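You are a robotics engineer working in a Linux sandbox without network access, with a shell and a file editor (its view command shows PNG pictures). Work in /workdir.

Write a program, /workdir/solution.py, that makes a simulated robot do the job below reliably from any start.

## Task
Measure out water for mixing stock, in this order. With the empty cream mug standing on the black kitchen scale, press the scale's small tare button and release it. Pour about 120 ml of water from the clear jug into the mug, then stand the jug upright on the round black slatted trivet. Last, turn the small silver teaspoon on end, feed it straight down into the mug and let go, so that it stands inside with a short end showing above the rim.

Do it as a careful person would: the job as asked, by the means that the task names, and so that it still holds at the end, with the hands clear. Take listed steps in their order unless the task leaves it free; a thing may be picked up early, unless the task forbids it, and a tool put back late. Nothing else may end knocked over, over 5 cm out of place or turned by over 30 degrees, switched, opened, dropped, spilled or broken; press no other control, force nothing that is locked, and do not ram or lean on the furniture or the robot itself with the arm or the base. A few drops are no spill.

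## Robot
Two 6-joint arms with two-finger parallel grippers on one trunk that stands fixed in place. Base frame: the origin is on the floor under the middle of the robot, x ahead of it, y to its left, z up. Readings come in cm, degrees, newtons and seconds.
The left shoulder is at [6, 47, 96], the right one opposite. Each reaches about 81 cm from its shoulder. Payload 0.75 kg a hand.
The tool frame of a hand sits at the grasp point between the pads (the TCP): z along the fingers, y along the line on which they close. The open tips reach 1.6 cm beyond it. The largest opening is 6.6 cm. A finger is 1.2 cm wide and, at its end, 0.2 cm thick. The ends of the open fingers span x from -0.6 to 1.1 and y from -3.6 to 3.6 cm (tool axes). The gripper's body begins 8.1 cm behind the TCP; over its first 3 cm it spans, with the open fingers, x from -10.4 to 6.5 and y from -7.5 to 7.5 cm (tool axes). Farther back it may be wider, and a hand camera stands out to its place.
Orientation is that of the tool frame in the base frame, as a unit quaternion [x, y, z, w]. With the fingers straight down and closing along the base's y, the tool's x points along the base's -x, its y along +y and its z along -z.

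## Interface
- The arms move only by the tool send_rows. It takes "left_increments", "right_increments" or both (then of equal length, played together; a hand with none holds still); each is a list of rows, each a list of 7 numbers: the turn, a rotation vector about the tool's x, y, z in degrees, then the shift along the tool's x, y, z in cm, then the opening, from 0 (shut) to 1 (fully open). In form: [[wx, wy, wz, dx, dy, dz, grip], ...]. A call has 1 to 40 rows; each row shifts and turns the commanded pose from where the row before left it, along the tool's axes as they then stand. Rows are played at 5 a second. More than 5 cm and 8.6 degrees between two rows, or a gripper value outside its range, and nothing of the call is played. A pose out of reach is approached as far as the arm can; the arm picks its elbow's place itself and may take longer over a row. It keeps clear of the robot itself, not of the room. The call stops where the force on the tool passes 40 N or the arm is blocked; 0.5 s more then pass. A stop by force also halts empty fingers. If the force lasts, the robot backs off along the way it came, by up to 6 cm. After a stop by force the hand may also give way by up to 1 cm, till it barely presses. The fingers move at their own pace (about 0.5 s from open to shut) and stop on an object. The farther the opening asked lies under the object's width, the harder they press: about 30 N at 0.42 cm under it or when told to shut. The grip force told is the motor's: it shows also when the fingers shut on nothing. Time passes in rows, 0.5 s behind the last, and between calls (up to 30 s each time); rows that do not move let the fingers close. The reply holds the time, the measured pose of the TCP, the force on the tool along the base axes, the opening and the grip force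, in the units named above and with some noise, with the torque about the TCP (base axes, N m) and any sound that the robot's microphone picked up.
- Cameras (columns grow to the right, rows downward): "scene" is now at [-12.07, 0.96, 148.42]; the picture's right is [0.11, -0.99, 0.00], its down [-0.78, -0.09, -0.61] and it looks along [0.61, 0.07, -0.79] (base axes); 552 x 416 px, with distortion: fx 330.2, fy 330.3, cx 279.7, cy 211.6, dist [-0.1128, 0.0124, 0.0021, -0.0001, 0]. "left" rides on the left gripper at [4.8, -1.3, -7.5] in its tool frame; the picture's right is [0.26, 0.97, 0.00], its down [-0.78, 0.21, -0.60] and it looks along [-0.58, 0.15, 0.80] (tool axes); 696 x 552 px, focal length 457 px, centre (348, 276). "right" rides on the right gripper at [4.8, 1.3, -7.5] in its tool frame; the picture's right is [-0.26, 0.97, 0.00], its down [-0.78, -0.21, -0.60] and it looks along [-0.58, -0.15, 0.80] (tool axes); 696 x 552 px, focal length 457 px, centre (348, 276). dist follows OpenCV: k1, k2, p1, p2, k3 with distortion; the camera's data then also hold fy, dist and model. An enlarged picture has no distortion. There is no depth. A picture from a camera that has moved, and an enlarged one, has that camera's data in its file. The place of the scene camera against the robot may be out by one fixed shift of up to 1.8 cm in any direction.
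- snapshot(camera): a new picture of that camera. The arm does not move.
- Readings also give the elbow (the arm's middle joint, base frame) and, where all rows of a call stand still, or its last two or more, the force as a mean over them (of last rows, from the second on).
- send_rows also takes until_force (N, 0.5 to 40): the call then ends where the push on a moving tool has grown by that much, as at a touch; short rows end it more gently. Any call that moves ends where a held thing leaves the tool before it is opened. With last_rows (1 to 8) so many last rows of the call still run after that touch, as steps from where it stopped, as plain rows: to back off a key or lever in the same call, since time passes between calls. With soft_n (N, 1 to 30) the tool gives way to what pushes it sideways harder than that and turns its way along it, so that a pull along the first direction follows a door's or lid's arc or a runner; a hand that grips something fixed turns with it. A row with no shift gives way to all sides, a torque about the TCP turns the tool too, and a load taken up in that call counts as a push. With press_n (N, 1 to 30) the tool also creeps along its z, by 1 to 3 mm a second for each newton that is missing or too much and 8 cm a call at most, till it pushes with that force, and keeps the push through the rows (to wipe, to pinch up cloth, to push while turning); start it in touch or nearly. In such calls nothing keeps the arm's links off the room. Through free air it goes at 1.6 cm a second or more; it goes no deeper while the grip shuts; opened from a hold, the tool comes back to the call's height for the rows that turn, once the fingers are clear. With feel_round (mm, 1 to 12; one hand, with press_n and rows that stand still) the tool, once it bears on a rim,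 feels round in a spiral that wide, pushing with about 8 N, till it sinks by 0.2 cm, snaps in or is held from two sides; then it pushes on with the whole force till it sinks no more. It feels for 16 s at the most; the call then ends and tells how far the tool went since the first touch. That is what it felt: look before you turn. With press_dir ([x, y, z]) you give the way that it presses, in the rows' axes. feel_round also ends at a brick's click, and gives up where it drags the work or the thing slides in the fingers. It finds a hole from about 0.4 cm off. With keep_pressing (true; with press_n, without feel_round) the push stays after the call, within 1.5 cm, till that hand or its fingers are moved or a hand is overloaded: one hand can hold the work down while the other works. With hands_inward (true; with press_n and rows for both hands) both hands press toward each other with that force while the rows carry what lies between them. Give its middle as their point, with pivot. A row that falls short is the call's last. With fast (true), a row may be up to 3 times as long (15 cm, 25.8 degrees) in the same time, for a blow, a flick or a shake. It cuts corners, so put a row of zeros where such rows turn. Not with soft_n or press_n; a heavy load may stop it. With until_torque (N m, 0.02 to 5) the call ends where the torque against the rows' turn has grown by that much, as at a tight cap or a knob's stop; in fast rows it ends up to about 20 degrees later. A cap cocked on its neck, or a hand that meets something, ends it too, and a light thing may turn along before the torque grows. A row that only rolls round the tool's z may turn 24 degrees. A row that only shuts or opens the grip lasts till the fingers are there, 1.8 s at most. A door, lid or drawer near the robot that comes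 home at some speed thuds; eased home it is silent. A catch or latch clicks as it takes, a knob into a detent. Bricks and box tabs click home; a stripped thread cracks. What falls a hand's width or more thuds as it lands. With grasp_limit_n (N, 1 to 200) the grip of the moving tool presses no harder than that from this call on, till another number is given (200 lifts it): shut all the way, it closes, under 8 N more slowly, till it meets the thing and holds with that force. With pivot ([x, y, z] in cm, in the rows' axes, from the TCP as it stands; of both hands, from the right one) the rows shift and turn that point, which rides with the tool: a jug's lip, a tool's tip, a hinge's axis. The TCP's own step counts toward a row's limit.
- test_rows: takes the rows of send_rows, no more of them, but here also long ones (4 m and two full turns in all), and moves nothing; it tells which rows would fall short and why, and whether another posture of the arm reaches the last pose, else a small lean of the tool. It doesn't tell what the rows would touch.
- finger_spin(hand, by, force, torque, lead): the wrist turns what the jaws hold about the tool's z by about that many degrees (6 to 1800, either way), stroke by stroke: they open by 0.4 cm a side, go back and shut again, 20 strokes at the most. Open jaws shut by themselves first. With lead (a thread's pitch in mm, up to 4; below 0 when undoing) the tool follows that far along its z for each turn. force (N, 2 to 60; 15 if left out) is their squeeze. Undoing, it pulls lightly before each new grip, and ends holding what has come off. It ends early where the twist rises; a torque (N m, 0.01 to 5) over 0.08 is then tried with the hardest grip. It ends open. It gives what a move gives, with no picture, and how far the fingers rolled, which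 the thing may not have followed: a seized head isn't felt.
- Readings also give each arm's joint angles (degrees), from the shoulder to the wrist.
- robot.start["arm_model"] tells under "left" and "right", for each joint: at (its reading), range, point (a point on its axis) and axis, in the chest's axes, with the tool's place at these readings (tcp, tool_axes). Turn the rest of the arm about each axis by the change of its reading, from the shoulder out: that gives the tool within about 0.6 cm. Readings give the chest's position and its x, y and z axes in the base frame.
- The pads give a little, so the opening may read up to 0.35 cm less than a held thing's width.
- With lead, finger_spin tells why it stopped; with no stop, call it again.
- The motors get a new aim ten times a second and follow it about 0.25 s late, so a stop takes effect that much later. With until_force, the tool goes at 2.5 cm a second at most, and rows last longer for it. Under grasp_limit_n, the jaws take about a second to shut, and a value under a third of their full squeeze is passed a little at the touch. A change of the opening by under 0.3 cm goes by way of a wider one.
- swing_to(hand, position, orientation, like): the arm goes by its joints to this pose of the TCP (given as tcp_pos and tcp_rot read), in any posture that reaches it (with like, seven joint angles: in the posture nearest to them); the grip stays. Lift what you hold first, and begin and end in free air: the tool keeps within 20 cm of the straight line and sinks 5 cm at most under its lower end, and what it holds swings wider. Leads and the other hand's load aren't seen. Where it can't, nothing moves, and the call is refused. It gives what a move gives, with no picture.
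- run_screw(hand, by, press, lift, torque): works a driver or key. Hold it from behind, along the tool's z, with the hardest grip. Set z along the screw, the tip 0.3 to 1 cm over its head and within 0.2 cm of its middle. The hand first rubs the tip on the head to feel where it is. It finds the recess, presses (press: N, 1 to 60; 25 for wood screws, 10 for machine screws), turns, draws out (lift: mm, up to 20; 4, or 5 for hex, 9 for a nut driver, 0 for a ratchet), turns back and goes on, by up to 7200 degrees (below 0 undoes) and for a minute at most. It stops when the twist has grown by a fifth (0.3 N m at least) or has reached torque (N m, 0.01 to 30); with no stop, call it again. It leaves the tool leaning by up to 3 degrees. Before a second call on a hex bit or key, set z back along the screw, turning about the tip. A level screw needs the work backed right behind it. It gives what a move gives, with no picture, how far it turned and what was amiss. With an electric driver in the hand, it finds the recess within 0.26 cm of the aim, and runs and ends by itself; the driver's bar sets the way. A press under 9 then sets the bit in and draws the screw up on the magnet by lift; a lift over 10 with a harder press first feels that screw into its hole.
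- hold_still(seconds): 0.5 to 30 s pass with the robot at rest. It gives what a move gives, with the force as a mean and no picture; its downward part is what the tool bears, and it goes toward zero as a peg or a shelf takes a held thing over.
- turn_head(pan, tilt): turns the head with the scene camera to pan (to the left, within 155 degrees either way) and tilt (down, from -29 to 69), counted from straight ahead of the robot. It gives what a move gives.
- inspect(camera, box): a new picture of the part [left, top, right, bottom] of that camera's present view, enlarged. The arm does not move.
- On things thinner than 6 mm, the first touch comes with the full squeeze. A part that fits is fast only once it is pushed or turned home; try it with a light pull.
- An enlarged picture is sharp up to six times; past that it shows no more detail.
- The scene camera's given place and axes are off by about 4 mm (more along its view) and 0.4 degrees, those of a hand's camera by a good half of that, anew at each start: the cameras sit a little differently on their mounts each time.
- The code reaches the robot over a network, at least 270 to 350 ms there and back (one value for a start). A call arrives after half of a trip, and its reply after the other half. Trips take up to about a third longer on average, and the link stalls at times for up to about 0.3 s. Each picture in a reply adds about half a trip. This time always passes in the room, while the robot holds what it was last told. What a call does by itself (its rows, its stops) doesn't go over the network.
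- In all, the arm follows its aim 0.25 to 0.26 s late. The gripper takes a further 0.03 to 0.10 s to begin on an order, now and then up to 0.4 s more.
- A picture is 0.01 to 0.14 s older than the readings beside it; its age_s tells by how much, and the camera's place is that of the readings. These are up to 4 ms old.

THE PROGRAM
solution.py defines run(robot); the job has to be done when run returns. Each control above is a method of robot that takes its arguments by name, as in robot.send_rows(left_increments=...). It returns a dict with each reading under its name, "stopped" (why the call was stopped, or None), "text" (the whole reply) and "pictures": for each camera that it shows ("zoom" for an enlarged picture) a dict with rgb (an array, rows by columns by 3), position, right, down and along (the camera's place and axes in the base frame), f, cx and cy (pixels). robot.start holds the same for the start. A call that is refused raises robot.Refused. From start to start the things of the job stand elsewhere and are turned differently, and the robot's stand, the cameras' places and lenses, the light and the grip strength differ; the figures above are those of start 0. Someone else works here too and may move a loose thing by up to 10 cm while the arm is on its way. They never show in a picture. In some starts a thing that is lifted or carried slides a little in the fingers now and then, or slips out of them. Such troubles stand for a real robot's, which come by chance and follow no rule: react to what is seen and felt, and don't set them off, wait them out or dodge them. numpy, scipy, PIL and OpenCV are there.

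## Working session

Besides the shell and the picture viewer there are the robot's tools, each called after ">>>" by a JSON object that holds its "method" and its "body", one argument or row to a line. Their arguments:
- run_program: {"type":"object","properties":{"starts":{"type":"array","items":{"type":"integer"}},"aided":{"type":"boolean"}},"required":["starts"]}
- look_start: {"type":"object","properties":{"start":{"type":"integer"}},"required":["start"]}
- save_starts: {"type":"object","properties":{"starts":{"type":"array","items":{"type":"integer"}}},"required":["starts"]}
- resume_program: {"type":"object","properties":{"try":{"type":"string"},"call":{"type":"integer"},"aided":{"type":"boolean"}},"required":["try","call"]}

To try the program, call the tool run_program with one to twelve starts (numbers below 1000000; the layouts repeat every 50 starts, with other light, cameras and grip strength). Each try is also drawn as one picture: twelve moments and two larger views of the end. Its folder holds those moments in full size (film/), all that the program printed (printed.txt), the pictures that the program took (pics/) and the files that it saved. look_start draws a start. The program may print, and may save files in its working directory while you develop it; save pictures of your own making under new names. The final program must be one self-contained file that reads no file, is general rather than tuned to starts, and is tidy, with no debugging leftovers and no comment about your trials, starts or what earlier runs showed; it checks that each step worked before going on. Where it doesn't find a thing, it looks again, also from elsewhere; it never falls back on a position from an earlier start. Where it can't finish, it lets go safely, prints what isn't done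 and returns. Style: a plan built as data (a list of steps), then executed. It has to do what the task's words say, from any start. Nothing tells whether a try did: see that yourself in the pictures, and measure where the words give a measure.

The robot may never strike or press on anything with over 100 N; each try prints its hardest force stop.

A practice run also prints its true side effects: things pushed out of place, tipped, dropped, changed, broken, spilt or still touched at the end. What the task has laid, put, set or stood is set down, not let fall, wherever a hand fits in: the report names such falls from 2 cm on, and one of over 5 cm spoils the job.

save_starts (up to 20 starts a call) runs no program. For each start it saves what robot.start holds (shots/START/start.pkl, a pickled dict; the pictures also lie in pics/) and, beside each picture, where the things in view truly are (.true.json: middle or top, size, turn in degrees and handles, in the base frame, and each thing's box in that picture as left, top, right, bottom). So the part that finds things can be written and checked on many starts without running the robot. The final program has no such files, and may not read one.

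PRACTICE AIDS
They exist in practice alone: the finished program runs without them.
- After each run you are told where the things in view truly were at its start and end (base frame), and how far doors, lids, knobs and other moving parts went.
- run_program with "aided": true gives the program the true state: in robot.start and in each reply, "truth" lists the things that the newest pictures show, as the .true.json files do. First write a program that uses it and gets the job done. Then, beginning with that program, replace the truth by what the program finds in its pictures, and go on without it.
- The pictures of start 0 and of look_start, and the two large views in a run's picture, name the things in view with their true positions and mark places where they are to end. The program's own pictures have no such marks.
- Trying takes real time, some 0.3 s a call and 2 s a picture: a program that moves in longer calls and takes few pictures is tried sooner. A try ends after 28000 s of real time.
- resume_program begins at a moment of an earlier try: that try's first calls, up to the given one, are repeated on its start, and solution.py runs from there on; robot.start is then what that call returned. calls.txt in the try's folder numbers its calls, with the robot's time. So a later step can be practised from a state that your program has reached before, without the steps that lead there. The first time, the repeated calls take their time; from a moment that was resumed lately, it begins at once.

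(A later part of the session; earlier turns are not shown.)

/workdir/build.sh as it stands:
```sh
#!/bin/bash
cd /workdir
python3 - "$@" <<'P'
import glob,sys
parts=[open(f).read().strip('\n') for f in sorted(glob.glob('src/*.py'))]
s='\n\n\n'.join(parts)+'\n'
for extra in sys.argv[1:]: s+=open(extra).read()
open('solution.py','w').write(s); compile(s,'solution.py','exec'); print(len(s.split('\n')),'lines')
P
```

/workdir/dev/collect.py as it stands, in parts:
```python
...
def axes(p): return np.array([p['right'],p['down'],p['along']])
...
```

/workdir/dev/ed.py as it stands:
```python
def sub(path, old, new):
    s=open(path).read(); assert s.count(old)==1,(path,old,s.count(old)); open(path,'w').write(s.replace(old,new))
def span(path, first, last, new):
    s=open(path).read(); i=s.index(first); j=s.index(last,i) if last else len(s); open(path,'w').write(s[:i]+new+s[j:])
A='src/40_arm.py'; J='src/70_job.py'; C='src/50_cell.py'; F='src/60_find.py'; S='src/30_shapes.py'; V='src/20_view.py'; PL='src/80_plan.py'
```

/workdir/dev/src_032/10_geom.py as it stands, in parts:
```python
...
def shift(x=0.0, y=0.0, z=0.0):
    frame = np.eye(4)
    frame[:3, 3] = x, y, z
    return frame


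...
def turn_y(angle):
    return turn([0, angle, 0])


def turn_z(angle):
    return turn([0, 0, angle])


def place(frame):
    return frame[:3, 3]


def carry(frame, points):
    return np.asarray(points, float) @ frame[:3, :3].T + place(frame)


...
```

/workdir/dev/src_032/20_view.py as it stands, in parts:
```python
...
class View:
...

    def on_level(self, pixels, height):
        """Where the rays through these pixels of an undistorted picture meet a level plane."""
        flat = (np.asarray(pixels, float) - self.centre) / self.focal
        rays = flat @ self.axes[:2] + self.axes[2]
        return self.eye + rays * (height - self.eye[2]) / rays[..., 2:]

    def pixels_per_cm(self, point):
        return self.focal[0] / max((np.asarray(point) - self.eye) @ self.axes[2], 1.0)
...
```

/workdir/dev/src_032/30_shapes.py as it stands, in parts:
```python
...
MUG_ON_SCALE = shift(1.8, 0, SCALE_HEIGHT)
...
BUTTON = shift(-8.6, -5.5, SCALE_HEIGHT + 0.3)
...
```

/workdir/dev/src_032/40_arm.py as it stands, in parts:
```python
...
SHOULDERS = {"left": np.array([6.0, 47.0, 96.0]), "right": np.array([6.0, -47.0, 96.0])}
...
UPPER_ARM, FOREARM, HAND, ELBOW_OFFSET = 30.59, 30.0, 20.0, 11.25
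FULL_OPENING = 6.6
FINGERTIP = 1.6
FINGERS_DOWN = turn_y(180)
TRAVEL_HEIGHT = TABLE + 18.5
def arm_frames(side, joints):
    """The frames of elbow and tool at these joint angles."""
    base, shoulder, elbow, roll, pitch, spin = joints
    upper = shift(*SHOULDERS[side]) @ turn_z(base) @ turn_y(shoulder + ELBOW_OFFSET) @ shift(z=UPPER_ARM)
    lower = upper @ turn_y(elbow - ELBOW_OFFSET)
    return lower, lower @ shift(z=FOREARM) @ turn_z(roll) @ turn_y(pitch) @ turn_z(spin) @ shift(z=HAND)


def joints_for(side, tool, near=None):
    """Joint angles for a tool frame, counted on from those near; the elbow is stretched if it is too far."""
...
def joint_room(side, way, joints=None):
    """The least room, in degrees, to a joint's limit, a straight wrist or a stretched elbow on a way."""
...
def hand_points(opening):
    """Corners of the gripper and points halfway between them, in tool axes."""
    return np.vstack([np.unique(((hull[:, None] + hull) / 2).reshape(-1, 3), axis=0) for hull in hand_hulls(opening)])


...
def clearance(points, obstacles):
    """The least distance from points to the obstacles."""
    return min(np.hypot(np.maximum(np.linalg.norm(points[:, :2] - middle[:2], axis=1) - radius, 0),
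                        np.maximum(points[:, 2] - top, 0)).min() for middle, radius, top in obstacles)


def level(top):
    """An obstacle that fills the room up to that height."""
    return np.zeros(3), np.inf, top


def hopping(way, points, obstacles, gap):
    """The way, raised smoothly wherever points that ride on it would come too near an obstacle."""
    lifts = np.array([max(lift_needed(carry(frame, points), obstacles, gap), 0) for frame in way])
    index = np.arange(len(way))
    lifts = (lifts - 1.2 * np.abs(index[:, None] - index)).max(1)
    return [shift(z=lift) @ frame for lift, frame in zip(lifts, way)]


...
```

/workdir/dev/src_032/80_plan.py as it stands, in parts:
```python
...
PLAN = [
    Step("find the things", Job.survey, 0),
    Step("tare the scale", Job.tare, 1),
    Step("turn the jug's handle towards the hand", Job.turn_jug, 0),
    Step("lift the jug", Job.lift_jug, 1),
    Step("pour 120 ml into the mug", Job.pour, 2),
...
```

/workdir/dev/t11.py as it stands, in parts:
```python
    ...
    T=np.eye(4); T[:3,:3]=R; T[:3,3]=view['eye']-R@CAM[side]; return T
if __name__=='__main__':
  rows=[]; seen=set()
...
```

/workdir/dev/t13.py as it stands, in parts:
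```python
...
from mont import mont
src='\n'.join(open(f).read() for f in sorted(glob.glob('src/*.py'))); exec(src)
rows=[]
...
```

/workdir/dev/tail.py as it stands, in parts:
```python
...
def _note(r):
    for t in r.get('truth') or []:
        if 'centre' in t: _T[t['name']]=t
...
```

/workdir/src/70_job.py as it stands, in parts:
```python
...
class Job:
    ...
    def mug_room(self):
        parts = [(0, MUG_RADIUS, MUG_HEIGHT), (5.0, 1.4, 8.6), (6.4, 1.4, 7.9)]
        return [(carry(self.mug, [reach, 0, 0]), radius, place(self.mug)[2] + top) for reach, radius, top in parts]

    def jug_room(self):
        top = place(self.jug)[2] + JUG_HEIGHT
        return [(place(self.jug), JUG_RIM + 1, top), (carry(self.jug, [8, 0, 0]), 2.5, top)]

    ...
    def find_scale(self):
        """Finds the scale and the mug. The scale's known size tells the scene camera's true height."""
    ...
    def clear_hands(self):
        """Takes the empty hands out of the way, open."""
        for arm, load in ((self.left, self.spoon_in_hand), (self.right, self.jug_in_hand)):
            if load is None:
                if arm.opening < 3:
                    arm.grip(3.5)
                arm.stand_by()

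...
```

View /tmp/m.png

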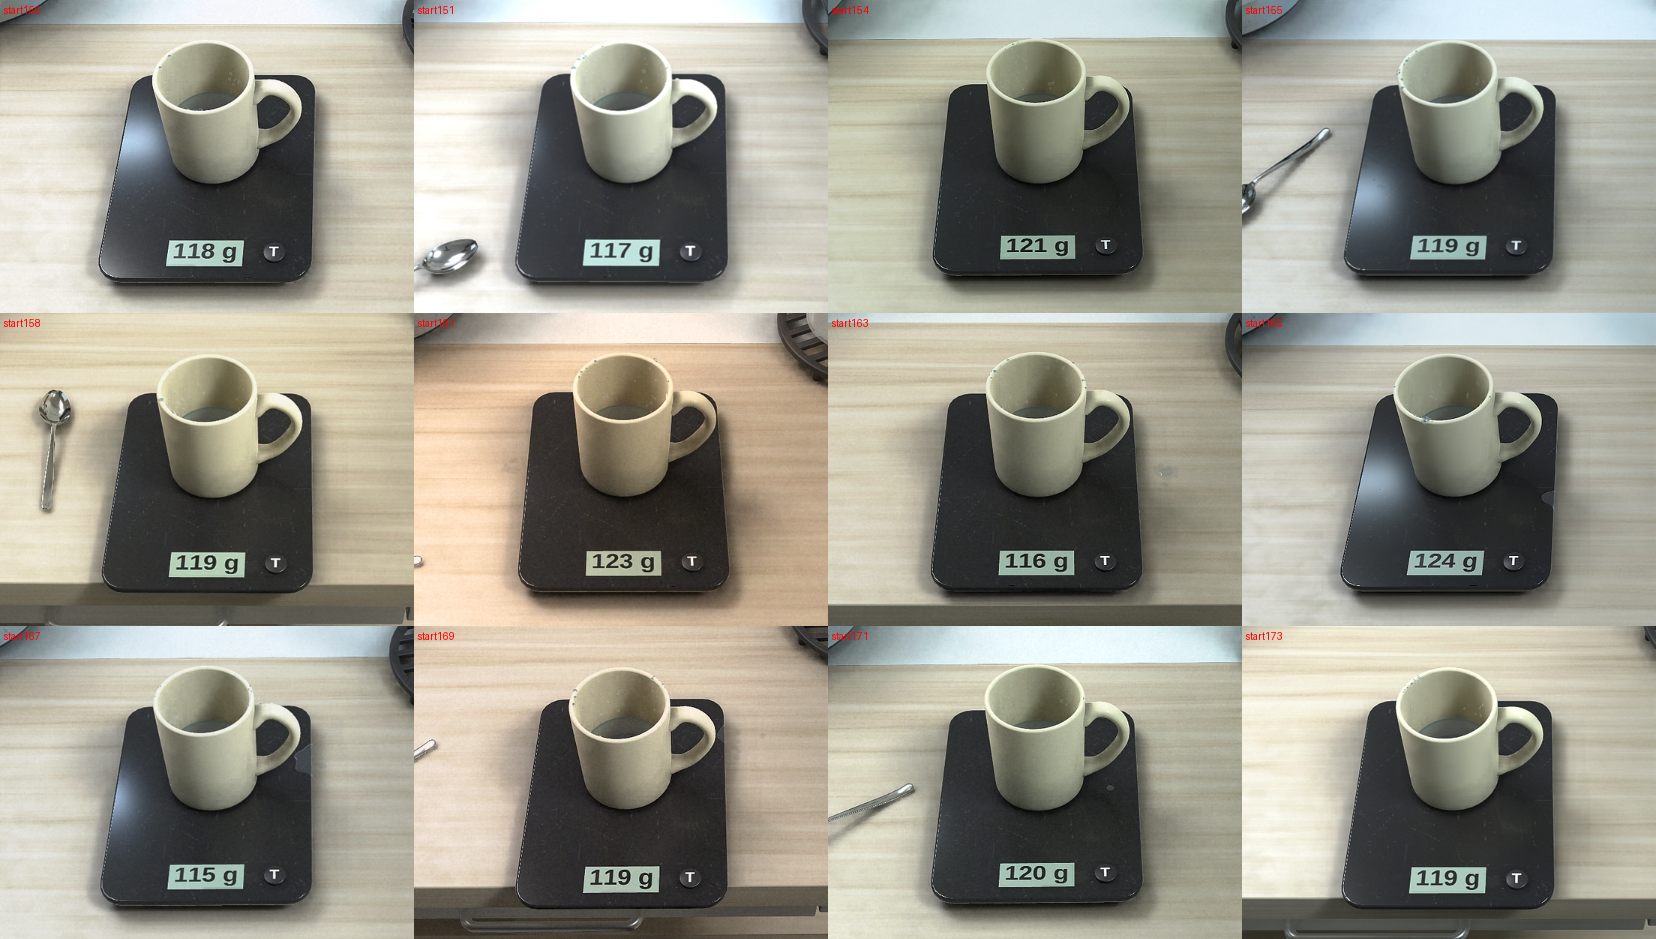

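```bash
cd /workdir; cp -r src dev/src_037; ./build.sh; python3 - <<'P'
import ast,re
s=open('solution.py').read(); t=ast.parse(s)
names=set()
for n in ast.walk(t):
    if isinstance(n,(ast.FunctionDef,ast.ClassDef)): names.add(n.name)
for n in t.body:
    if isinstance(n,ast.Assign):
        for x in ast.walk(n.targets[0]):
            if isinstance(x,ast.Name): names.add(x.id)
    if isinstance(n,(ast.Import,ast.ImportFrom)):
        for a in n.names: names.add(a.asname or a.name)
print('unused:',[n for n in names if len(re.findall(r'\b'+n+r'\b',s))<2])
print('long:',[i+1 for i,l in enumerate(s.split('\n')) if len(l)>120])
P
grep -n "#" solution.py | grep -v -- "-----"; grep -nE "open\(|truth|pickle|print" solution.py
```

```text
1301 lines
unused: ['on_level']
long: []
249:# An outline takes the eye's place in the thing's own frame and gives points and tangents of its edges.
796:JUG_SQUEEZE = 18  # newtons; a light squeeze does not jerk the water if the handle shifts in the fingers
1047:                grams, gap = self.weigh(), gap + 0.7  # a jug that touched the mug made the scale read too high
1253:Step = namedtuple("Step", "title action back")  # after trouble, the plan goes back by that many steps
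1280:        print(f"Could not {step.title}: {trouble}.")
1297:            print("Not done: " + "; ".join(left.title for left in PLAN[index:]) + ".")
1300:    print(f"Done, with {job.poured} g of water in the mug.")
```

```bash
cd /workdir; python3 - <<'P'
exec(open('dev/ed.py').read())
sub(V,'''    def on_level(self, pixels, height):
        """Where the rays through these pixels of an undistorted picture meet a level plane."""
        flat = (np.asarray(pixels, float) - self.centre) / self.focal
        rays = flat @ self.axes[:2] + self.axes[2]
        return self.eye + rays * (height - self.eye[2]) / rays[..., 2:]

''','')
sub(J,"# a jug that touched the mug made the scale read too high","# a jug that touches the mug makes the scale read too high")
P
sed -n '152,162p' runs/024_start32/calls.txt; grep -n "teaspoon" runs/024_start32/log.txt | tail -4 | cut -c1-220
cat > dev/exp2.py <<'P'

_Job=Job
class Job2(_Job):
    def __init__(j,robot):
        _Job.__init__(j,robot); _state['cell']=j.cell; _note(robot.start)
        j.clear_hands(); j.find_scale()
        j.trivet=shift(51.2,-25.5,85); j.jug=shift(51.2,-25.5,86.8)@turn_z(-95)
        j.poured=119; j.spoon=shift(30,35,85)
Job=Job2
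PLAN[:]=PLAN[6:]
P
./build.sh dev/tail.py dev/exp2.py
```

```text
152 215.8 s send_rows
153 220.6 s send_rows
154 222.2 s send_rows
155 224.6 s send_rows
156 228.9 s send_rows
157 231.3 s send_rows
158 236.2 s send_rows
159 236.4 s inspect
160 237.4 s inspect
161 238.1 s inspect
162 239.9 s turn_head
291:[321 361.7] fit#160 spoon m=0.29 at [50.8 45.9 85. ] yaw -119 lean 0 moved [0.9 0.5 0. ] [0.  0.  0.9] ctr [50.8 45.9 85.7] | teaspoon:[26.8, 11.3, 87.4] yaw 11.0 tilt 13 z [86.3, 88.5]
292:[322 361.7] fit#161 spoon m=0.28 at [62.8 27.4 85. ] yaw -178 lean 0 moved [0.4 0.2 0. ] [0.  0.  2.3] ctr [62.8 27.4 85.7] | teaspoon:[26.8, 11.3, 87.4] yaw 11.0 tilt 13 z [86.3, 88.5]
293:[323 361.7] fit#162 spoon m=0.08 at [41.  -2.2 85. ] yaw 51 lean 0 moved [ 0.1 -1.   0. ] [0.  0.  6.3] ctr [41.  -2.2 85.7] | teaspoon:[26.8, 11.3, 87.4] yaw 11.0 tilt 13 z [86.3, 88.5]
294:[323 361.7] TROUBLE the teaspoon was not found
1360 lines
```

>>> {"method": "resume_program", "body": {
  "try": "024_start32",
  "call": 158,
  "aided": true
}}

```text
start 32: the program ran to its end; ended at 314 s after 50 calls; force stops 0; side effects: none; picture: runs/038_start32/film.png
truly, at the start (base frame, cm): kitchen scale tare button middle [25.4, 2.6, 86.9], slid to -0.0 (shut 0.0, open 0.2); water jug middle [26.3, -16.8, 92.2], turned -59.0 degrees; mug middle [35.8, 6.3, 91.5], turned -90.0 degrees; trivet middle [51.2, -25.5, 85.9], turned -161.0 degrees; teaspoon middle [32.1, 34.5, 85.7], turned 99.0 degrees; mug top [35.8, 8.1, 87.5], turned -90.0 degrees; kitchen scale middle [34.0, 8.1, 85.9], turned -90.0 degrees
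truly, at the end (base frame, cm): kitchen scale tare button middle [25.4, 2.6, 86.9], slid to -0.0 (shut 0.0, open 0.2); water jug middle [51.6, -27.0, 94.0], turned -95.0 degrees; mug middle [35.8, 6.3, 91.5], turned -90.0 degrees; trivet middle [51.2, -25.5, 85.9], turned -161.0 degrees; teaspoon middle [37.1, 10.2, 94.1], turned -125.0 degrees; heat knob middle [48.0, 40.8, 88.2], turned to -0.0 degrees (shut 0.0, open -250.0); sponge middle [59.0, -60.0, 92.6]; cooking pot middle [65.0, 40.0, 97.3], turned -105.0 degrees
truly, parts that move: kitchen scale tare button slides from 0 (shut) to 2 (open) mm: -0 at the start, -0 to 2 on the way, -0 at the end; heat knob turns from 0 (shut) to -250 (open) degrees: -0 at the start, -0 to -0 on the way, -0 at the end; packet drawer slides from 0 (shut) to 330 (open) mm: 0 at the start, 0 to 0 on the way, 0 at the end; kettle switch turns from 0 (shut) to 14 (open) degrees: 0 at the start, 0 to 0 on the way, 0 at the end
Done, with 119 g of water in the mug.
```

```bash
cd /workdir; ./build.sh; cp -r src dev/src_039; cp solution.py dev/solution_039.py; tail -5 solution.py; md5sum solution.py
```

```text
1295 lines
                attempt(job, last)
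            print("Not done: " + "; ".join(left.title for left in PLAN[index:]) + ".")
            return
        index -= step.back
    print(f"Done, with {job.poured} g of water in the mug.")
a88ccbbfe89b1616355457a7174b0fa6  solution.py
```

>>> {"method": "run_program", "body": {
  "starts": [40,41,42,43,44,45,46,47,48,49]
}}

```text
start 40: the program ran to its end; ended at 282 s after 206 calls; force stops 0; side effects: none; picture: runs/039_start40/film.png
truly, at the start (base frame, cm): kitchen scale tare button middle [35.4, 4.2, 86.9], slid to -0.0 (shut 0.0, open 0.2); water jug middle [37.9, -15.8, 92.2], turned -143.0 degrees; mug middle [45.8, 7.9, 91.5], turned -90.0 degrees; trivet middle [68.2, -16.4, 85.9], turned -169.0 degrees; teaspoon middle [46.8, 29.2, 85.7], turned 68.0 degrees; kitchen scale middle [44.0, 9.7, 85.9], turned -90.0 degrees
truly, at the end (base frame, cm): kitchen scale tare button middle [35.4, 4.2, 86.9], slid to -0.0 (shut 0.0, open 0.2); water jug middle [68.5, -16.8, 94.0], turned -100.0 degrees; mug middle [45.8, 7.9, 91.5], turned -90.0 degrees; trivet middle [68.2, -16.4, 85.9], turned -169.0 degrees; teaspoon middle [45.3, 7.5, 93.9], turned 65.0 degrees; heat knob middle [58.0, 40.8, 88.2], turned to -0.0 degrees (shut 0.0, open -250.0)
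truly, parts that move: kitchen scale tare button slides from 0 (shut) to 2 (open) mm: -0 at the start, -0 to 2 on the way, -0 at the end; heat knob turns from 0 (shut) to -250 (open) degrees: -0 at the start, -0 to -0 on the way, -0 at the end; packet drawer slides from 0 (shut) to 330 (open) mm: 0 at the start, 0 to 0 on the way, 0 at the end
Done, with 118 g of water in the mug.

start 41: the program ran to its end; ended at 93 s after 42 calls; force stops 0; side effects: none; picture: runs/039_start41/film.png
truly, at the start (base frame, cm): kitchen scale tare button middle [28.5, -8.5, 86.9], slid to -0.0 (shut 0.0, open 0.2); water jug middle [25.1, -24.9, 92.2], turned -102.0 degrees; mug middle [38.9, -4.8, 91.5], turned -90.0 degrees; trivet middle [60.6, -27.3, 85.9], turned 164.0 degrees; teaspoon middle [31.0, 17.4, 85.7], turned 54.0 degrees; kitchen scale middle [37.1, -3.0, 85.9], turned -90.0 degrees; heat knob middle [48.0, 35.8, 88.2], turned to -0.0 degrees (shut 0.0, open -250.0); cooking pot middle [65.0, 35.0, 97.3], turned -105.0 degrees; shrimp middle [65.0, 34.4, 93.6], turned -89.0 degrees; tomato piece middle [66.9, 40.0, 93.2], turned -111.0 degrees; onion piece middle [66.5, 38.0, 93.1], turned -111.0 degrees; tomato piece middle [66.9, 38.9, 93.2], turned -129.0 degrees; tomato piece middle [66.6, 37.3, 93.1], turned -43.0 degrees
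truly, at the end (base frame, cm): kitchen scale tare button middle [28.5, -8.5, 86.9], slid to -0.0 (shut 0.0, open 0.2); water jug middle [25.1, -24.9, 92.2], turned -102.0 degrees; mug middle [38.9, -4.8, 91.5], turned -90.0 degrees; trivet middle [60.6, -27.3, 85.9], turned 164.0 degrees; teaspoon middle [31.0, 17.4, 85.7], turned 54.0 degrees; heat knob middle [48.0, 35.8, 88.2], turned to -0.0 degrees (shut 0.0, open -250.0); cooking pot middle [65.0, 35.0, 97.3], turned -105.0 degrees; sponge middle [59.0, -65.0, 92.6]; shrimp middle [65.0, 34.4, 93.6], turned -89.0 degrees
truly, parts that move: kitchen scale tare button slides from 0 (shut) to 2 (open) mm: -0 at the start, -0 to -0 on the way, -0 at the end; heat knob turns from 0 (shut) to -250 (open) degrees: -0 at the start, -0 to -0 on the way, -0 at the end; packet drawer slides from 0 (shut) to 330 (open) mm: 0 at the start, 0 to 0 on the way, 0 at the end
Could not tare the scale: the left arm did not get there: out of reach.
Could not tare the scale: the left arm did not get there: out of reach.
Could not tare the scale: the left arm did not get there: out of reach.
Could not tare the scale: the left arm did not get there: out of reach.
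Could not tare the scale: the left arm did not get there: out of reach.
Not done: tare the scale; turn the jug's handle towards the hand; lift the jug; pour 120 ml into the mug; stand the jug on the trivet; find the teaspoon; pick up the teaspoon; turn the teaspoon on end; stand the teaspoon in the mug; confirm that the teaspoon is in the mug.

start 42: the program ran to its end; ended at 299 s after 220 calls; force stops 0; side effects: none; picture: runs/039_start42/film.png
truly, at the start (base frame, cm): kitchen scale tare button middle [25.4, -5.5, 86.9], slid to -0.0 (shut 0.0, open 0.2); water jug middle [32.7, -19.8, 92.2], turned 173.0 degrees; mug middle [35.8, -1.8, 91.5], turned -90.0 degrees; trivet middle [57.7, -29.0, 85.9], turned 15.0 degrees; teaspoon middle [31.2, 26.7, 85.7], turned 6.0 degrees; heat knob middle [48.0, 35.8, 88.2], turned to -0.0 degrees (shut 0.0, open -250.0); kitchen scale middle [34.0, 0.0, 85.9], turned -90.0 degrees; cooking pot middle [65.0, 35.0, 97.3], turned -105.0 degrees; shrimp middle [62.4, 29.9, 94.2], turned -86.0 degrees; shrimp middle [65.0, 34.4, 93.6], turned -89.0 degrees; tomato piece middle [64.4, 32.5, 93.2], turned -165.0 degrees; onion piece middle [66.5, 38.1, 93.1], turned -111.0 degrees; tomato piece middle [66.9, 38.9, 93.2], turned -129.0 degrees; tomato piece middle [64.5, 31.1, 93.2], turned -30.0 degrees
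truly, at the end (base frame, cm): kitchen scale tare button middle [25.4, -5.5, 86.9], slid to -0.0 (shut 0.0, open 0.2); water jug middle [57.9, -29.4, 94.0], turned -105.0 degrees; mug middle [35.8, -1.8, 91.5], turned -90.0 degrees; trivet middle [57.7, -29.0, 85.9], turned 15.0 degrees; teaspoon middle [36.1, -2.2, 93.9], turned 117.0 degrees; heat knob middle [48.0, 35.8, 88.2], turned to -0.0 degrees (shut 0.0, open -250.0); cooking pot middle [65.0, 35.0, 97.3], turned -105.0 degrees; sponge middle [59.0, -65.0, 92.6]
truly, parts that move: kitchen scale tare button slides from 0 (shut) to 2 (open) mm: -0 at the start, -0 to 2 on the way, -0 at the end; heat knob turns from 0 (shut) to -250 (open) degrees: -0 at the start, -0 to -0 on the way, -0 at the end; packet drawer slides from 0 (shut) to 330 (open) mm: 0 at the start, 0 to 0 on the way, 0 at the end; kettle switch turns from 0 (shut) to 14 (open) degrees: 0 at the start, 0 to 0 on the way, 0 at the end; utensil drawer slides from 0 (shut) to 330 (open) mm: 0 at the start, 0 to 0 on the way, 0 at the end
Done, with 123 g of water in the mug.

start 43: the program ran to its end; ended at 312 s after 205 calls; force stops 0; side effects: none; picture: runs/039_start43/film.png
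truly, at the start (base frame, cm): kitchen scale tare button middle [30.4, 3.3, 86.9], slid to -0.0 (shut 0.0, open 0.2); water jug middle [36.5, -20.0, 92.2], turned -129.0 degrees; mug middle [40.8, 7.0, 91.5], turned -90.0 degrees; trivet middle [57.1, -18.9, 85.9], turned -2.0 degrees; teaspoon middle [44.3, 24.4, 85.7], turned 166.0 degrees; kitchen scale middle [39.0, 8.8, 85.9], turned -90.0 degrees
truly, at the end (base frame, cm): kitchen scale tare button middle [30.4, 3.3, 86.9], slid to -0.0 (shut 0.0, open 0.2); water jug middle [57.6, -19.3, 94.0], turned -96.0 degrees; mug middle [40.8, 7.0, 91.5], turned -90.0 degrees; trivet middle [57.1, -18.9, 85.9], turned -2.0 degrees; teaspoon middle [41.4, 6.6, 93.9], turned 104.0 degrees; heat knob middle [53.0, 40.8, 88.2], turned to -0.0 degrees (shut 0.0, open -250.0)
truly, parts that move: kitchen scale tare button slides from 0 (shut) to 2 (open) mm: -0 at the start, -0 to 2 on the way, -0 at the end; heat knob turns from 0 (shut) to -250 (open) degrees: -0 at the start, -0 to -0 on the way, -0 at the end; packet drawer slides from 0 (shut) to 330 (open) mm: 0 at the start, 0 to 0 on the way, 0 at the end
Done, with 118 g of water in the mug.

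start 44: the program ran to its end; ended at 300 s after 215 calls; force stops 0; side effects: none; picture: runs/039_start44/film.png
truly, at the start (base frame, cm): kitchen scale tare button middle [25.4, 7.5, 86.9], slid to -0.0 (shut 0.0, open 0.2); water jug middle [27.1, -8.7, 92.2], turned 144.0 degrees; mug middle [35.8, 11.2, 91.5], turned -90.0 degrees; trivet middle [55.5, -16.8, 85.9], turned 143.0 degrees; teaspoon middle [33.5, 40.0, 85.7], turned 121.0 degrees; mug top [35.8, 13.0, 87.5], turned -90.0 degrees; kitchen scale middle [34.0, 13.0, 85.9], turned -90.0 degrees; sponge middle [59.0, -55.0, 92.6]; heat knob middle [48.0, 45.8, 88.2], turned to -0.0 degrees (shut 0.0, open -250.0)
truly, at the end (base frame, cm): kitchen scale tare button middle [25.4, 7.5, 86.9], slid to -0.0 (shut 0.0, open 0.2); water jug middle [55.2, -17.2, 94.0], turned -95.0 degrees; mug middle [35.8, 11.2, 91.5], turned -90.0 degrees; trivet middle [55.5, -16.8, 85.9], turned 143.0 degrees; teaspoon middle [35.4, 10.9, 93.9], turned 85.0 degrees; heat knob middle [48.0, 45.8, 88.2], turned to -0.0 degrees (shut 0.0, open -250.0); sponge middle [59.0, -55.0, 92.6]; cooking pot middle [65.0, 45.0, 97.3], turned -105.0 degrees; kitchen scale middle [34.0, 13.0, 85.9], turned -90.0 degrees
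truly, parts that move: kitchen scale tare button slides from 0 (shut) to 2 (open) mm: -0 at the start, -0 to 2 on the way, -0 at the end; heat knob turns from 0 (shut) to -250 (open) degrees: -0 at the start, -0 to -0 on the way, -0 at the end; packet drawer slides from 0 (shut) to 330 (open) mm: 0 at the start, 0 to 0 on the way, 0 at the end; utensil drawer slides from 0 (shut) to 330 (open) mm: 0 at the start, 0 to 0 on the way, 0 at the end
Done, with 122 g of water in the mug.

start 45: the program ran to its end; ended at 302 s after 215 calls; force stops 0; side effects: none; picture: runs/039_start45/film.png
truly, at the start (base frame, cm): kitchen scale tare button middle [25.4, 10.0, 86.9], slid to -0.0 (shut 0.0, open 0.2); water jug middle [33.1, -12.6, 92.2], turned -176.0 degrees; mug middle [35.8, 13.7, 91.5], turned -90.0 degrees; trivet middle [55.8, -18.8, 85.9], turned 24.0 degrees; teaspoon middle [28.4, 48.9, 85.7], turned 104.0 degrees; mug top [35.8, 15.5, 87.5], turned -90.0 degrees; kitchen scale middle [34.0, 15.5, 85.9], turned -90.0 degrees; sponge middle [59.0, -55.0, 92.6]; heat knob middle [48.0, 45.8, 88.2], turned to -0.0 degrees (shut 0.0, open -250.0)
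truly, at the end (base frame, cm): kitchen scale tare button middle [25.4, 10.0, 86.9], slid to -0.0 (shut 0.0, open 0.2); water jug middle [55.8, -19.0, 94.0], turned -95.0 degrees; mug middle [35.8, 13.7, 91.5], turned -90.0 degrees; trivet middle [55.8, -18.8, 85.9], turned 24.0 degrees; teaspoon middle [36.2, 13.2, 93.9], turned 118.0 degrees; heat knob middle [48.0, 45.8, 88.2], turned to -0.0 degrees (shut 0.0, open -250.0); sponge middle [59.0, -55.0, 92.6]; cooking pot middle [65.0, 45.0, 97.3], turned -105.0 degrees; kitchen scale middle [34.0, 15.5, 85.9], turned -90.0 degrees
truly, parts that move: kitchen scale tare button slides from 0 (shut) to 2 (open) mm: -0 at the start, -0 to 2 on the way, -0 at the end; heat knob turns from 0 (shut) to -250 (open) degrees: -0 at the start, -0 to -0 on the way, -0 at the end; packet drawer slides from 0 (shut) to 330 (open) mm: 0 at the start, 0 to 0 on the way, 0 at the end; kettle switch turns from 0 (shut) to 14 (open) degrees: 0 at the start, 0 to 0 on the way, 0 at the end; utensil drawer slides from 0 (shut) to 330 (open) mm: 0 at the start, 0 to 0 on the way, 0 at the end
Done, with 124 g of water in the mug.

start 46: the program ran to its end; ended at 277 s after 202 calls; force stops 0; side effects: none; picture: runs/039_start46/film.png
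truly, at the start (base frame, cm): kitchen scale tare button middle [30.4, 5.7, 86.9], slid to -0.0 (shut 0.0, open 0.2); water jug middle [31.7, -10.9, 92.2], turned -32.0 degrees; mug middle [40.8, 9.4, 91.5], turned -90.0 degrees; trivet middle [57.0, -19.6, 85.9], turned -137.0 degrees; teaspoon middle [35.2, 43.3, 85.7], turned -57.0 degrees; kitchen scale middle [39.0, 11.2, 85.9], turned -90.0 degrees; sponge middle [64.0, -60.0, 92.6]
truly, at the end (base frame, cm): kitchen scale tare button middle [30.4, 5.7, 86.9], slid to -0.0 (shut 0.0, open 0.2); water jug middle [57.3, -19.9, 94.0], turned -95.0 degrees; mug middle [40.8, 9.4, 91.5], turned -90.0 degrees; trivet middle [57.0, -19.6, 85.9], turned -137.0 degrees; teaspoon middle [40.2, 9.2, 93.9], turned 69.0 degrees; heat knob middle [53.0, 40.8, 88.2], turned to -0.0 degrees (shut 0.0, open -250.0)
truly, parts that move: kitchen scale tare button slides from 0 (shut) to 2 (open) mm: -0 at the start, -0 to 2 on the way, -0 at the end; heat knob turns from 0 (shut) to -250 (open) degrees: -0 at the start, -0 to -0 on the way, -0 at the end; packet drawer slides from 0 (shut) to 330 (open) mm: 0 at the start, 0 to 0 on the way, 0 at the end; utensil drawer slides from 0 (shut) to 330 (open) mm: 0 at the start, 0 to 0 on the way, 0 at the end
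Done, with 123 g of water in the mug.

start 47: the program ran to its end; ended at 283 s after 203 calls; force stops 0; side effects: none; picture: runs/039_start47/film.png
truly, at the start (base frame, cm): kitchen scale tare button middle [35.4, 2.3, 86.9], slid to -0.0 (shut 0.0, open 0.2); water jug middle [40.3, -18.0, 92.2], turned -144.0 degrees; mug middle [45.8, 6.0, 91.5], turned -90.0 degrees; trivet middle [68.5, -16.3, 85.9], turned 82.0 degrees; teaspoon middle [45.3, 39.6, 85.7], turned 37.0 degrees; kitchen scale middle [44.0, 7.8, 85.9], turned -90.0 degrees
truly, at the end (base frame, cm): kitchen scale tare button middle [35.4, 2.3, 86.9], slid to -0.0 (shut 0.0, open 0.2); water jug middle [68.4, -16.5, 94.0], turned -99.0 degrees; mug middle [45.8, 6.0, 91.5], turned -90.0 degrees; trivet middle [68.5, -16.3, 85.9], turned 82.0 degrees; teaspoon middle [44.9, 5.7, 93.9], turned 73.0 degrees; heat knob middle [58.0, 40.8, 88.2], turned to -0.0 degrees (shut 0.0, open -250.0)
truly, parts that move: kitchen scale tare button slides from 0 (shut) to 2 (open) mm: -0 at the start, -0 to 2 on the way, -0 at the end; heat knob turns from 0 (shut) to -250 (open) degrees: -0 at the start, -0 to -0 on the way, -0 at the end; packet drawer slides from 0 (shut) to 330 (open) mm: 0 at the start, 0 to 0 on the way, 0 at the end; utensil drawer slides from 0 (shut) to 330 (open) mm: 0 at the start, 0 to 0 on the way, 0 at the end
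Done, with 118 g of water in the mug.

start 48: the program ran to its end; ended at 323 s after 224 calls; force stops 0; side effects: none; picture: runs/039_start48/film.png
truly, at the start (base frame, cm): kitchen scale tare button middle [30.0, -3.5, 86.9], slid to -0.0 (shut 0.0, open 0.2); water jug middle [37.0, -23.6, 92.2], turned -68.0 degrees; mug middle [40.4, 0.2, 91.5], turned -90.0 degrees; trivet middle [56.7, -24.9, 85.9], turned -90.0 degrees; teaspoon middle [31.7, 27.7, 85.7], turned -74.0 degrees; kitchen scale middle [38.6, 2.0, 85.9], turned -90.0 degrees; heat knob middle [58.0, 40.8, 88.2], turned to -0.0 degrees (shut 0.0, open -250.0)
truly, at the end (base frame, cm): kitchen scale tare button middle [30.0, -3.5, 86.9], slid to -0.0 (shut 0.0, open 0.2); water jug middle [56.4, -24.6, 94.0], turned -98.0 degrees; mug middle [40.4, 0.2, 91.5], turned -90.0 degrees; trivet middle [56.7, -24.9, 85.9], turned -90.0 degrees; teaspoon middle [40.9, -0.1, 93.9], turned 104.0 degrees; heat knob middle [58.0, 40.8, 88.2], turned to -0.0 degrees (shut 0.0, open -250.0)
truly, parts that move: kitchen scale tare button slides from 0 (shut) to 2 (open) mm: -0 at the start, -0 to 2 on the way, -0 at the end; heat knob turns from 0 (shut) to -250 (open) degrees: -0 at the start, -0 to -0 on the way, -0 at the end; packet drawer slides from 0 (shut) to 330 (open) mm: 0 at the start, 0 to 0 on the way, 0 at the end
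Could not pick up the teaspoon: the hand's camera does not show the thing where it was.
Done, with 119 g of water in the mug.

start 49: the program ran to its end; ended at 296 s after 207 calls; force stops 0; side effects: none; picture: runs/039_start49/film.png
truly, at the start (base frame, cm): kitchen scale tare button middle [25.4, 4.9, 86.9], slid to -0.0 (shut 0.0, open 0.2); water jug middle [28.6, -21.9, 92.2], turned -121.0 degrees; mug middle [35.8, 8.6, 91.5], turned -90.0 degrees; trivet middle [55.0, -20.7, 85.9], turned 144.0 degrees; teaspoon middle [39.4, 31.7, 85.7], turned -165.0 degrees; mug top [35.8, 10.4, 87.5], turned -90.0 degrees; kitchen scale middle [34.0, 10.4, 85.9], turned -90.0 degrees; sponge middle [59.0, -60.0, 92.6]; heat knob middle [48.0, 40.8, 88.2], turned to -0.0 degrees (shut 0.0, open -250.0)
truly, at the end (base frame, cm): kitchen scale tare button middle [25.4, 4.9, 86.9], slid to -0.0 (shut 0.0, open 0.2); water jug middle [55.1, -20.6, 94.0], turned -94.0 degrees; mug middle [35.8, 8.6, 91.5], turned -90.0 degrees; trivet middle [55.0, -20.7, 85.9], turned 144.0 degrees; teaspoon middle [35.6, 8.0, 94.0], turned 95.0 degrees; heat knob middle [48.0, 40.8, 88.2], turned to -0.0 degrees (shut 0.0, open -250.0); sponge middle [59.0, -60.0, 92.6]; cooking pot middle [65.0, 40.0, 97.3], turned -105.0 degrees
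truly, parts that move: kitchen scale tare button slides from 0 (shut) to 2 (open) mm: -0 at the start, -0 to 2 on the way, -0 at the end; heat knob turns from 0 (shut) to -250 (open) degrees: -0 at the start, -0 to -0 on the way, -0 at the end; packet drawer slides from 0 (shut) to 330 (open) mm: 0 at the start, 0 to 0 on the way, 0 at the end; utensil drawer slides from 0 (shut) to 330 (open) mm: 0 at the start, 0 to 0 on the way, 0 at the end
Done, with 121 g of water in the mug.
```

```bash
cd /workdir; cat runs/039_start41/calls.txt | head -24; ./build.sh dev/tail.py
```

```text
1 3.9 s send_rows
2 5.2 s turn_head
3 5.6 s snapshot
4 7.0 s inspect
5 7.8 s inspect
6 9.5 s turn_head
7 9.8 s snapshot
8 10.4 s inspect
9 12.4 s turn_head
10 12.7 s snapshot
11 13.3 s inspect
12 19.4 s send_rows
13 21.0 s send_rows
14 26.6 s send_rows
15 26.9 s inspect
16 27.7 s inspect
17 28.4 s inspect
18 29.3 s inspect
19 35.2 s send_rows
20 36.9 s send_rows
21 42.9 s send_rows
22 43.2 s inspect
23 44.0 s inspect
24 44.7 s inspect
1350 lines
```

View /workdir/runs/039_start41/film.png

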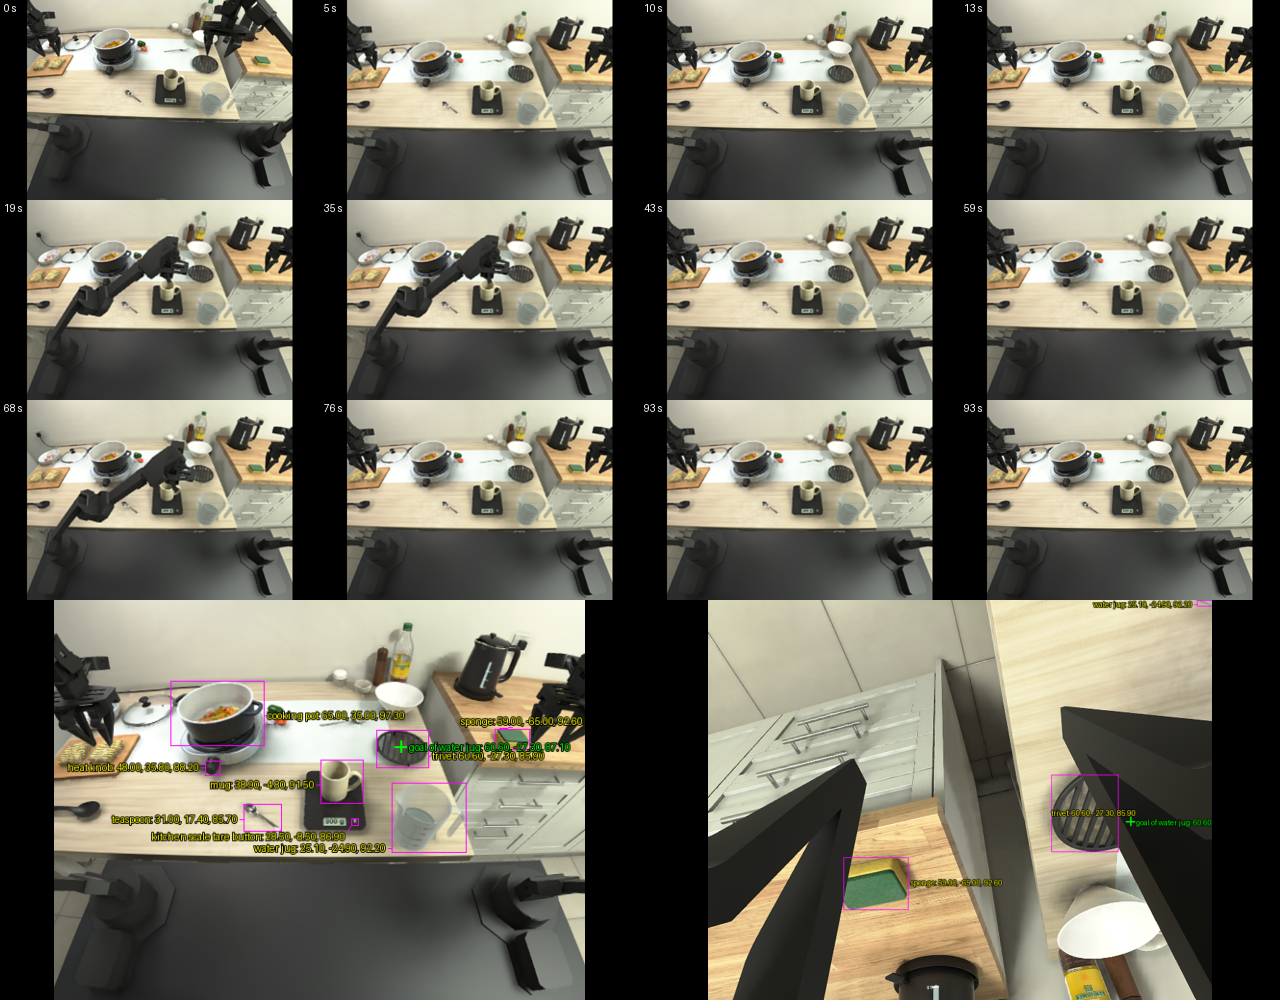

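```bash
cd /workdir; cat > dev/t15.py <<'P'
import glob,json,sys,numpy as np
exec('\n'.join(open(f).read() for f in sorted(glob.glob('src/*.py'))))
np.set_printoptions(precision=1,suppress=True)
def mk(sx,sy,jc,jy):
    j=Job.__new__(Job); j.scale=shift(sx,sy,85); j.mug=j.scale@MUG_ON_SCALE
    j.jug=shift(jc[0],jc[1],85)@turn_z(jy)@shift(-1.65); return j
def path(side,goal):
    rest=shift(28,np.sign(SHOULDERS[side][1])*45,117)@FINGERS_DOWN
    s,e=joints_for(side,rest),joints_for(side,goal); n=int(np.abs(e-s).max()/7)+1
    way=[arm_frames(side,s+(e-s)*k/n)[1] for k in range(n+1)]
    return hopping(way,hand_points(FULL_OPENING),[level(TRAVEL_HEIGHT)],1.0)
def span(side,t): return np.linalg.norm(carry(t,[0,0,-HAND])-SHOULDERS[side])
if __name__=='__main__':
  j=mk(37.1,-3,(25.1,-24.9),-102)
  for side in('left','right'):
    for yaw in (0,-15,15,-30,30,-45):
        press=BUTTON@turn_z(yaw)@turn_y(-22)@FINGERS_DOWN@shift(-0.45,0,-FINGERTIP)
        way=[j.scale@press@shift(z=-b) for b in (16,0)]
        p=path(side,j.scale@press@shift(z=-7))
        pts=hand_points(0)
        print(side,yaw,'room',round(joint_room(side,way),1),'clear mug',round(min(clearance(carry(t,pts),j.mug_room()) for t in way),1),'jug',round(min(clearance(carry(t,pts),j.jug_room()) for t in way),1),'path room',round(joint_room(side,p),1),'span',round(max(span(side,t) for t in p),1), joints_for(side,p[-1]), place(p[-1]))
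P
python3 dev/t15.py
```

```text
left 0 room -4.0 clear mug 4.9 jug 0.3 path room -4.0 span 63.7 [-77.6  51.9  11.2  23.  110.3 -68.3] [ 25.7  -8.5 106.3]
left -15 room 9.6 clear mug 5.3 jug 0.7 path room -4.0 span 61.5 [-76.6  50.8  11.2  20.1 106.1 -54. ] [ 25.8  -7.8 106.3]
left 15 room -4.0 clear mug 4.9 jug 0.0 path room -4.0 span 64.8 [-77.8  52.3  11.2  24.5 115.4 -82. ] [ 25.5  -7.8 106.3]
left -30 room 17.8 clear mug 3.4 jug 1.6 path room 6.4 span 59.6 [-74.9  39.5  32.1  15.3  92.3 -42.1] [ 26.1  -7.1 106.3]
left 30 room -4.0 clear mug 5.0 jug 0.0 path room -5.7 span 65.0 [-77.4  52.4  11.2  24.6 120.8 -95.5] [ 25.2  -6.1 106.3]
left -45 room 22.3 clear mug 1.9 jug 3.1 path room 12.1 span 58.2 [-72.5  33.1  43.5  10.   83.8 -26.8] [ 26.5  -6.5 106.3]
right 0 room 34.6 clear mug 4.9 jug 0.3 path room 14.5 span 49.6 [ 72.4   8.6  81.3 -21.1  83.6  73.6] [ 25.7  -8.5 106.3]
right -15 room 29.8 clear mug 5.3 jug 0.7 path room 14.5 span 51.8 [ 73.   14.   73.8 -22.   91.3  87.3] [ 25.8  -7.8 106.3]
right 15 room 38.6 clear mug 4.9 jug 0.0 path room 14.5 span 48.1 [ 70.7   3.9  87.5 -18.6  76.5  58.1] [ 25.8  -9.2 106.3]
right -30 room 24.2 clear mug 3.4 jug 1.6 path room 14.5 span 54.0 [ 72.7  19.9  65.  -21.7  99.4  99.9] [ 26.1  -7.1 106.3]
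right 30 room 32.3 clear mug 5.0 jug 0.0 path room 14.1 span 47.6 [ 67.8   0.1  92.1 -14.1  70.6  40.5] [ 26.1  -9.9 106.3]
right -45 room 17.7 clear mug 1.9 jug 3.1 path room 14.5 span 56.2 [ 71.6  26.2  55.1 -20.6 107.8 111.8] [ 26.5  -6.5 106.3]
```

>>> {"method": "resume_program", "body": {
  "try": "039_start41",
  "call": 1,
  "aided": true
}}

```text
start 41: the program ran to its end; ended at 96 s after 41 calls; force stops 0; side effects: none; picture: runs/040_start41/film.png
truly, at the start (base frame, cm): kitchen scale tare button middle [28.5, -8.5, 86.9], slid to -0.0 (shut 0.0, open 0.2); water jug middle [25.1, -24.9, 92.2], turned -102.0 degrees; mug middle [38.9, -4.8, 91.5], turned -90.0 degrees; trivet middle [60.6, -27.3, 85.9], turned 164.0 degrees; teaspoon middle [31.0, 17.4, 85.7], turned 54.0 degrees; kitchen scale middle [37.1, -3.0, 85.9], turned -90.0 degrees; heat knob middle [48.0, 35.8, 88.2], turned to -0.0 degrees (shut 0.0, open -250.0); cooking pot middle [65.0, 35.0, 97.3], turned -105.0 degrees; shrimp middle [65.0, 34.4, 93.6], turned -89.0 degrees; tomato piece middle [66.9, 40.0, 93.2], turned -111.0 degrees; onion piece middle [66.5, 38.0, 93.1], turned -111.0 degrees; tomato piece middle [66.9, 38.9, 93.2], turned -129.0 degrees; tomato piece middle [66.6, 37.3, 93.1], turned -43.0 degrees
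truly, at the end (base frame, cm): kitchen scale tare button middle [28.5, -8.5, 86.9], slid to -0.0 (shut 0.0, open 0.2); water jug middle [25.1, -24.9, 92.2], turned -102.0 degrees; mug middle [38.9, -4.8, 91.5], turned -90.0 degrees; trivet middle [60.6, -27.3, 85.9], turned 164.0 degrees; teaspoon middle [31.0, 17.4, 85.7], turned 54.0 degrees; heat knob middle [48.0, 35.8, 88.2], turned to -0.0 degrees (shut 0.0, open -250.0); cooking pot middle [65.0, 35.0, 97.3], turned -105.0 degrees; sponge middle [59.0, -65.0, 92.6]; shrimp middle [65.0, 34.4, 93.6], turned -89.0 degrees
truly, parts that move: kitchen scale tare button slides from 0 (shut) to 2 (open) mm: -0 at the start, -0 to -0 on the way, -0 at the end; heat knob turns from 0 (shut) to -250 (open) degrees: -0 at the start, -0 to -0 on the way, -0 at the end; packet drawer slides from 0 (shut) to 330 (open) mm: 0 at the start, 0 to 0 on the way, 0 at the end
Could not tare the scale: the left arm did not get there: out of reach.
Could not tare the scale: the left arm did not get there: out of reach.
Could not tare the scale: the left arm did not get there: out of reach.
Could not tare the scale: the left arm did not get there: out of reach.
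Could not tare the scale: the left arm did not get there: out of reach.
Not done: tare the scale; turn the jug's handle towards the hand; lift the jug; pour 120 ml into the mug; stand the jug on the trivet; find the teaspoon; pick up the teaspoon; turn the teaspoon on end; stand the teaspoon in the mug; confirm that the teaspoon is in the mug.
```

>>> {"method": "save_starts", "body": {
  "starts": [40,41,42,43,44,45,46,47,48,49]
}}

```text
shots/40: start.pkl, pics/000_scene.true.json, pics/000_right.true.json, pics/000_left.true.json
shots/41: start.pkl, pics/000_scene.true.json, pics/000_right.true.json, pics/000_left.true.json
shots/42: start.pkl, pics/000_scene.true.json, pics/000_right.true.json, pics/000_left.true.json
shots/43: start.pkl, pics/000_scene.true.json, pics/000_right.true.json, pics/000_left.true.json
shots/44: start.pkl, pics/000_scene.true.json, pics/000_right.true.json, pics/000_left.true.json
shots/45: start.pkl, pics/000_scene.true.json, pics/000_right.true.json, pics/000_left.true.json
shots/46: start.pkl, pics/000_scene.true.json, pics/000_right.true.json, pics/000_left.true.json
shots/47: start.pkl, pics/000_scene.true.json, pics/000_right.true.json, pics/000_left.true.json
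shots/48: start.pkl, pics/000_scene.true.json, pics/000_right.true.json, pics/000_left.true.json
shots/49: start.pkl, pics/000_scene.true.json, pics/000_right.true.json, pics/000_left.true.json
```

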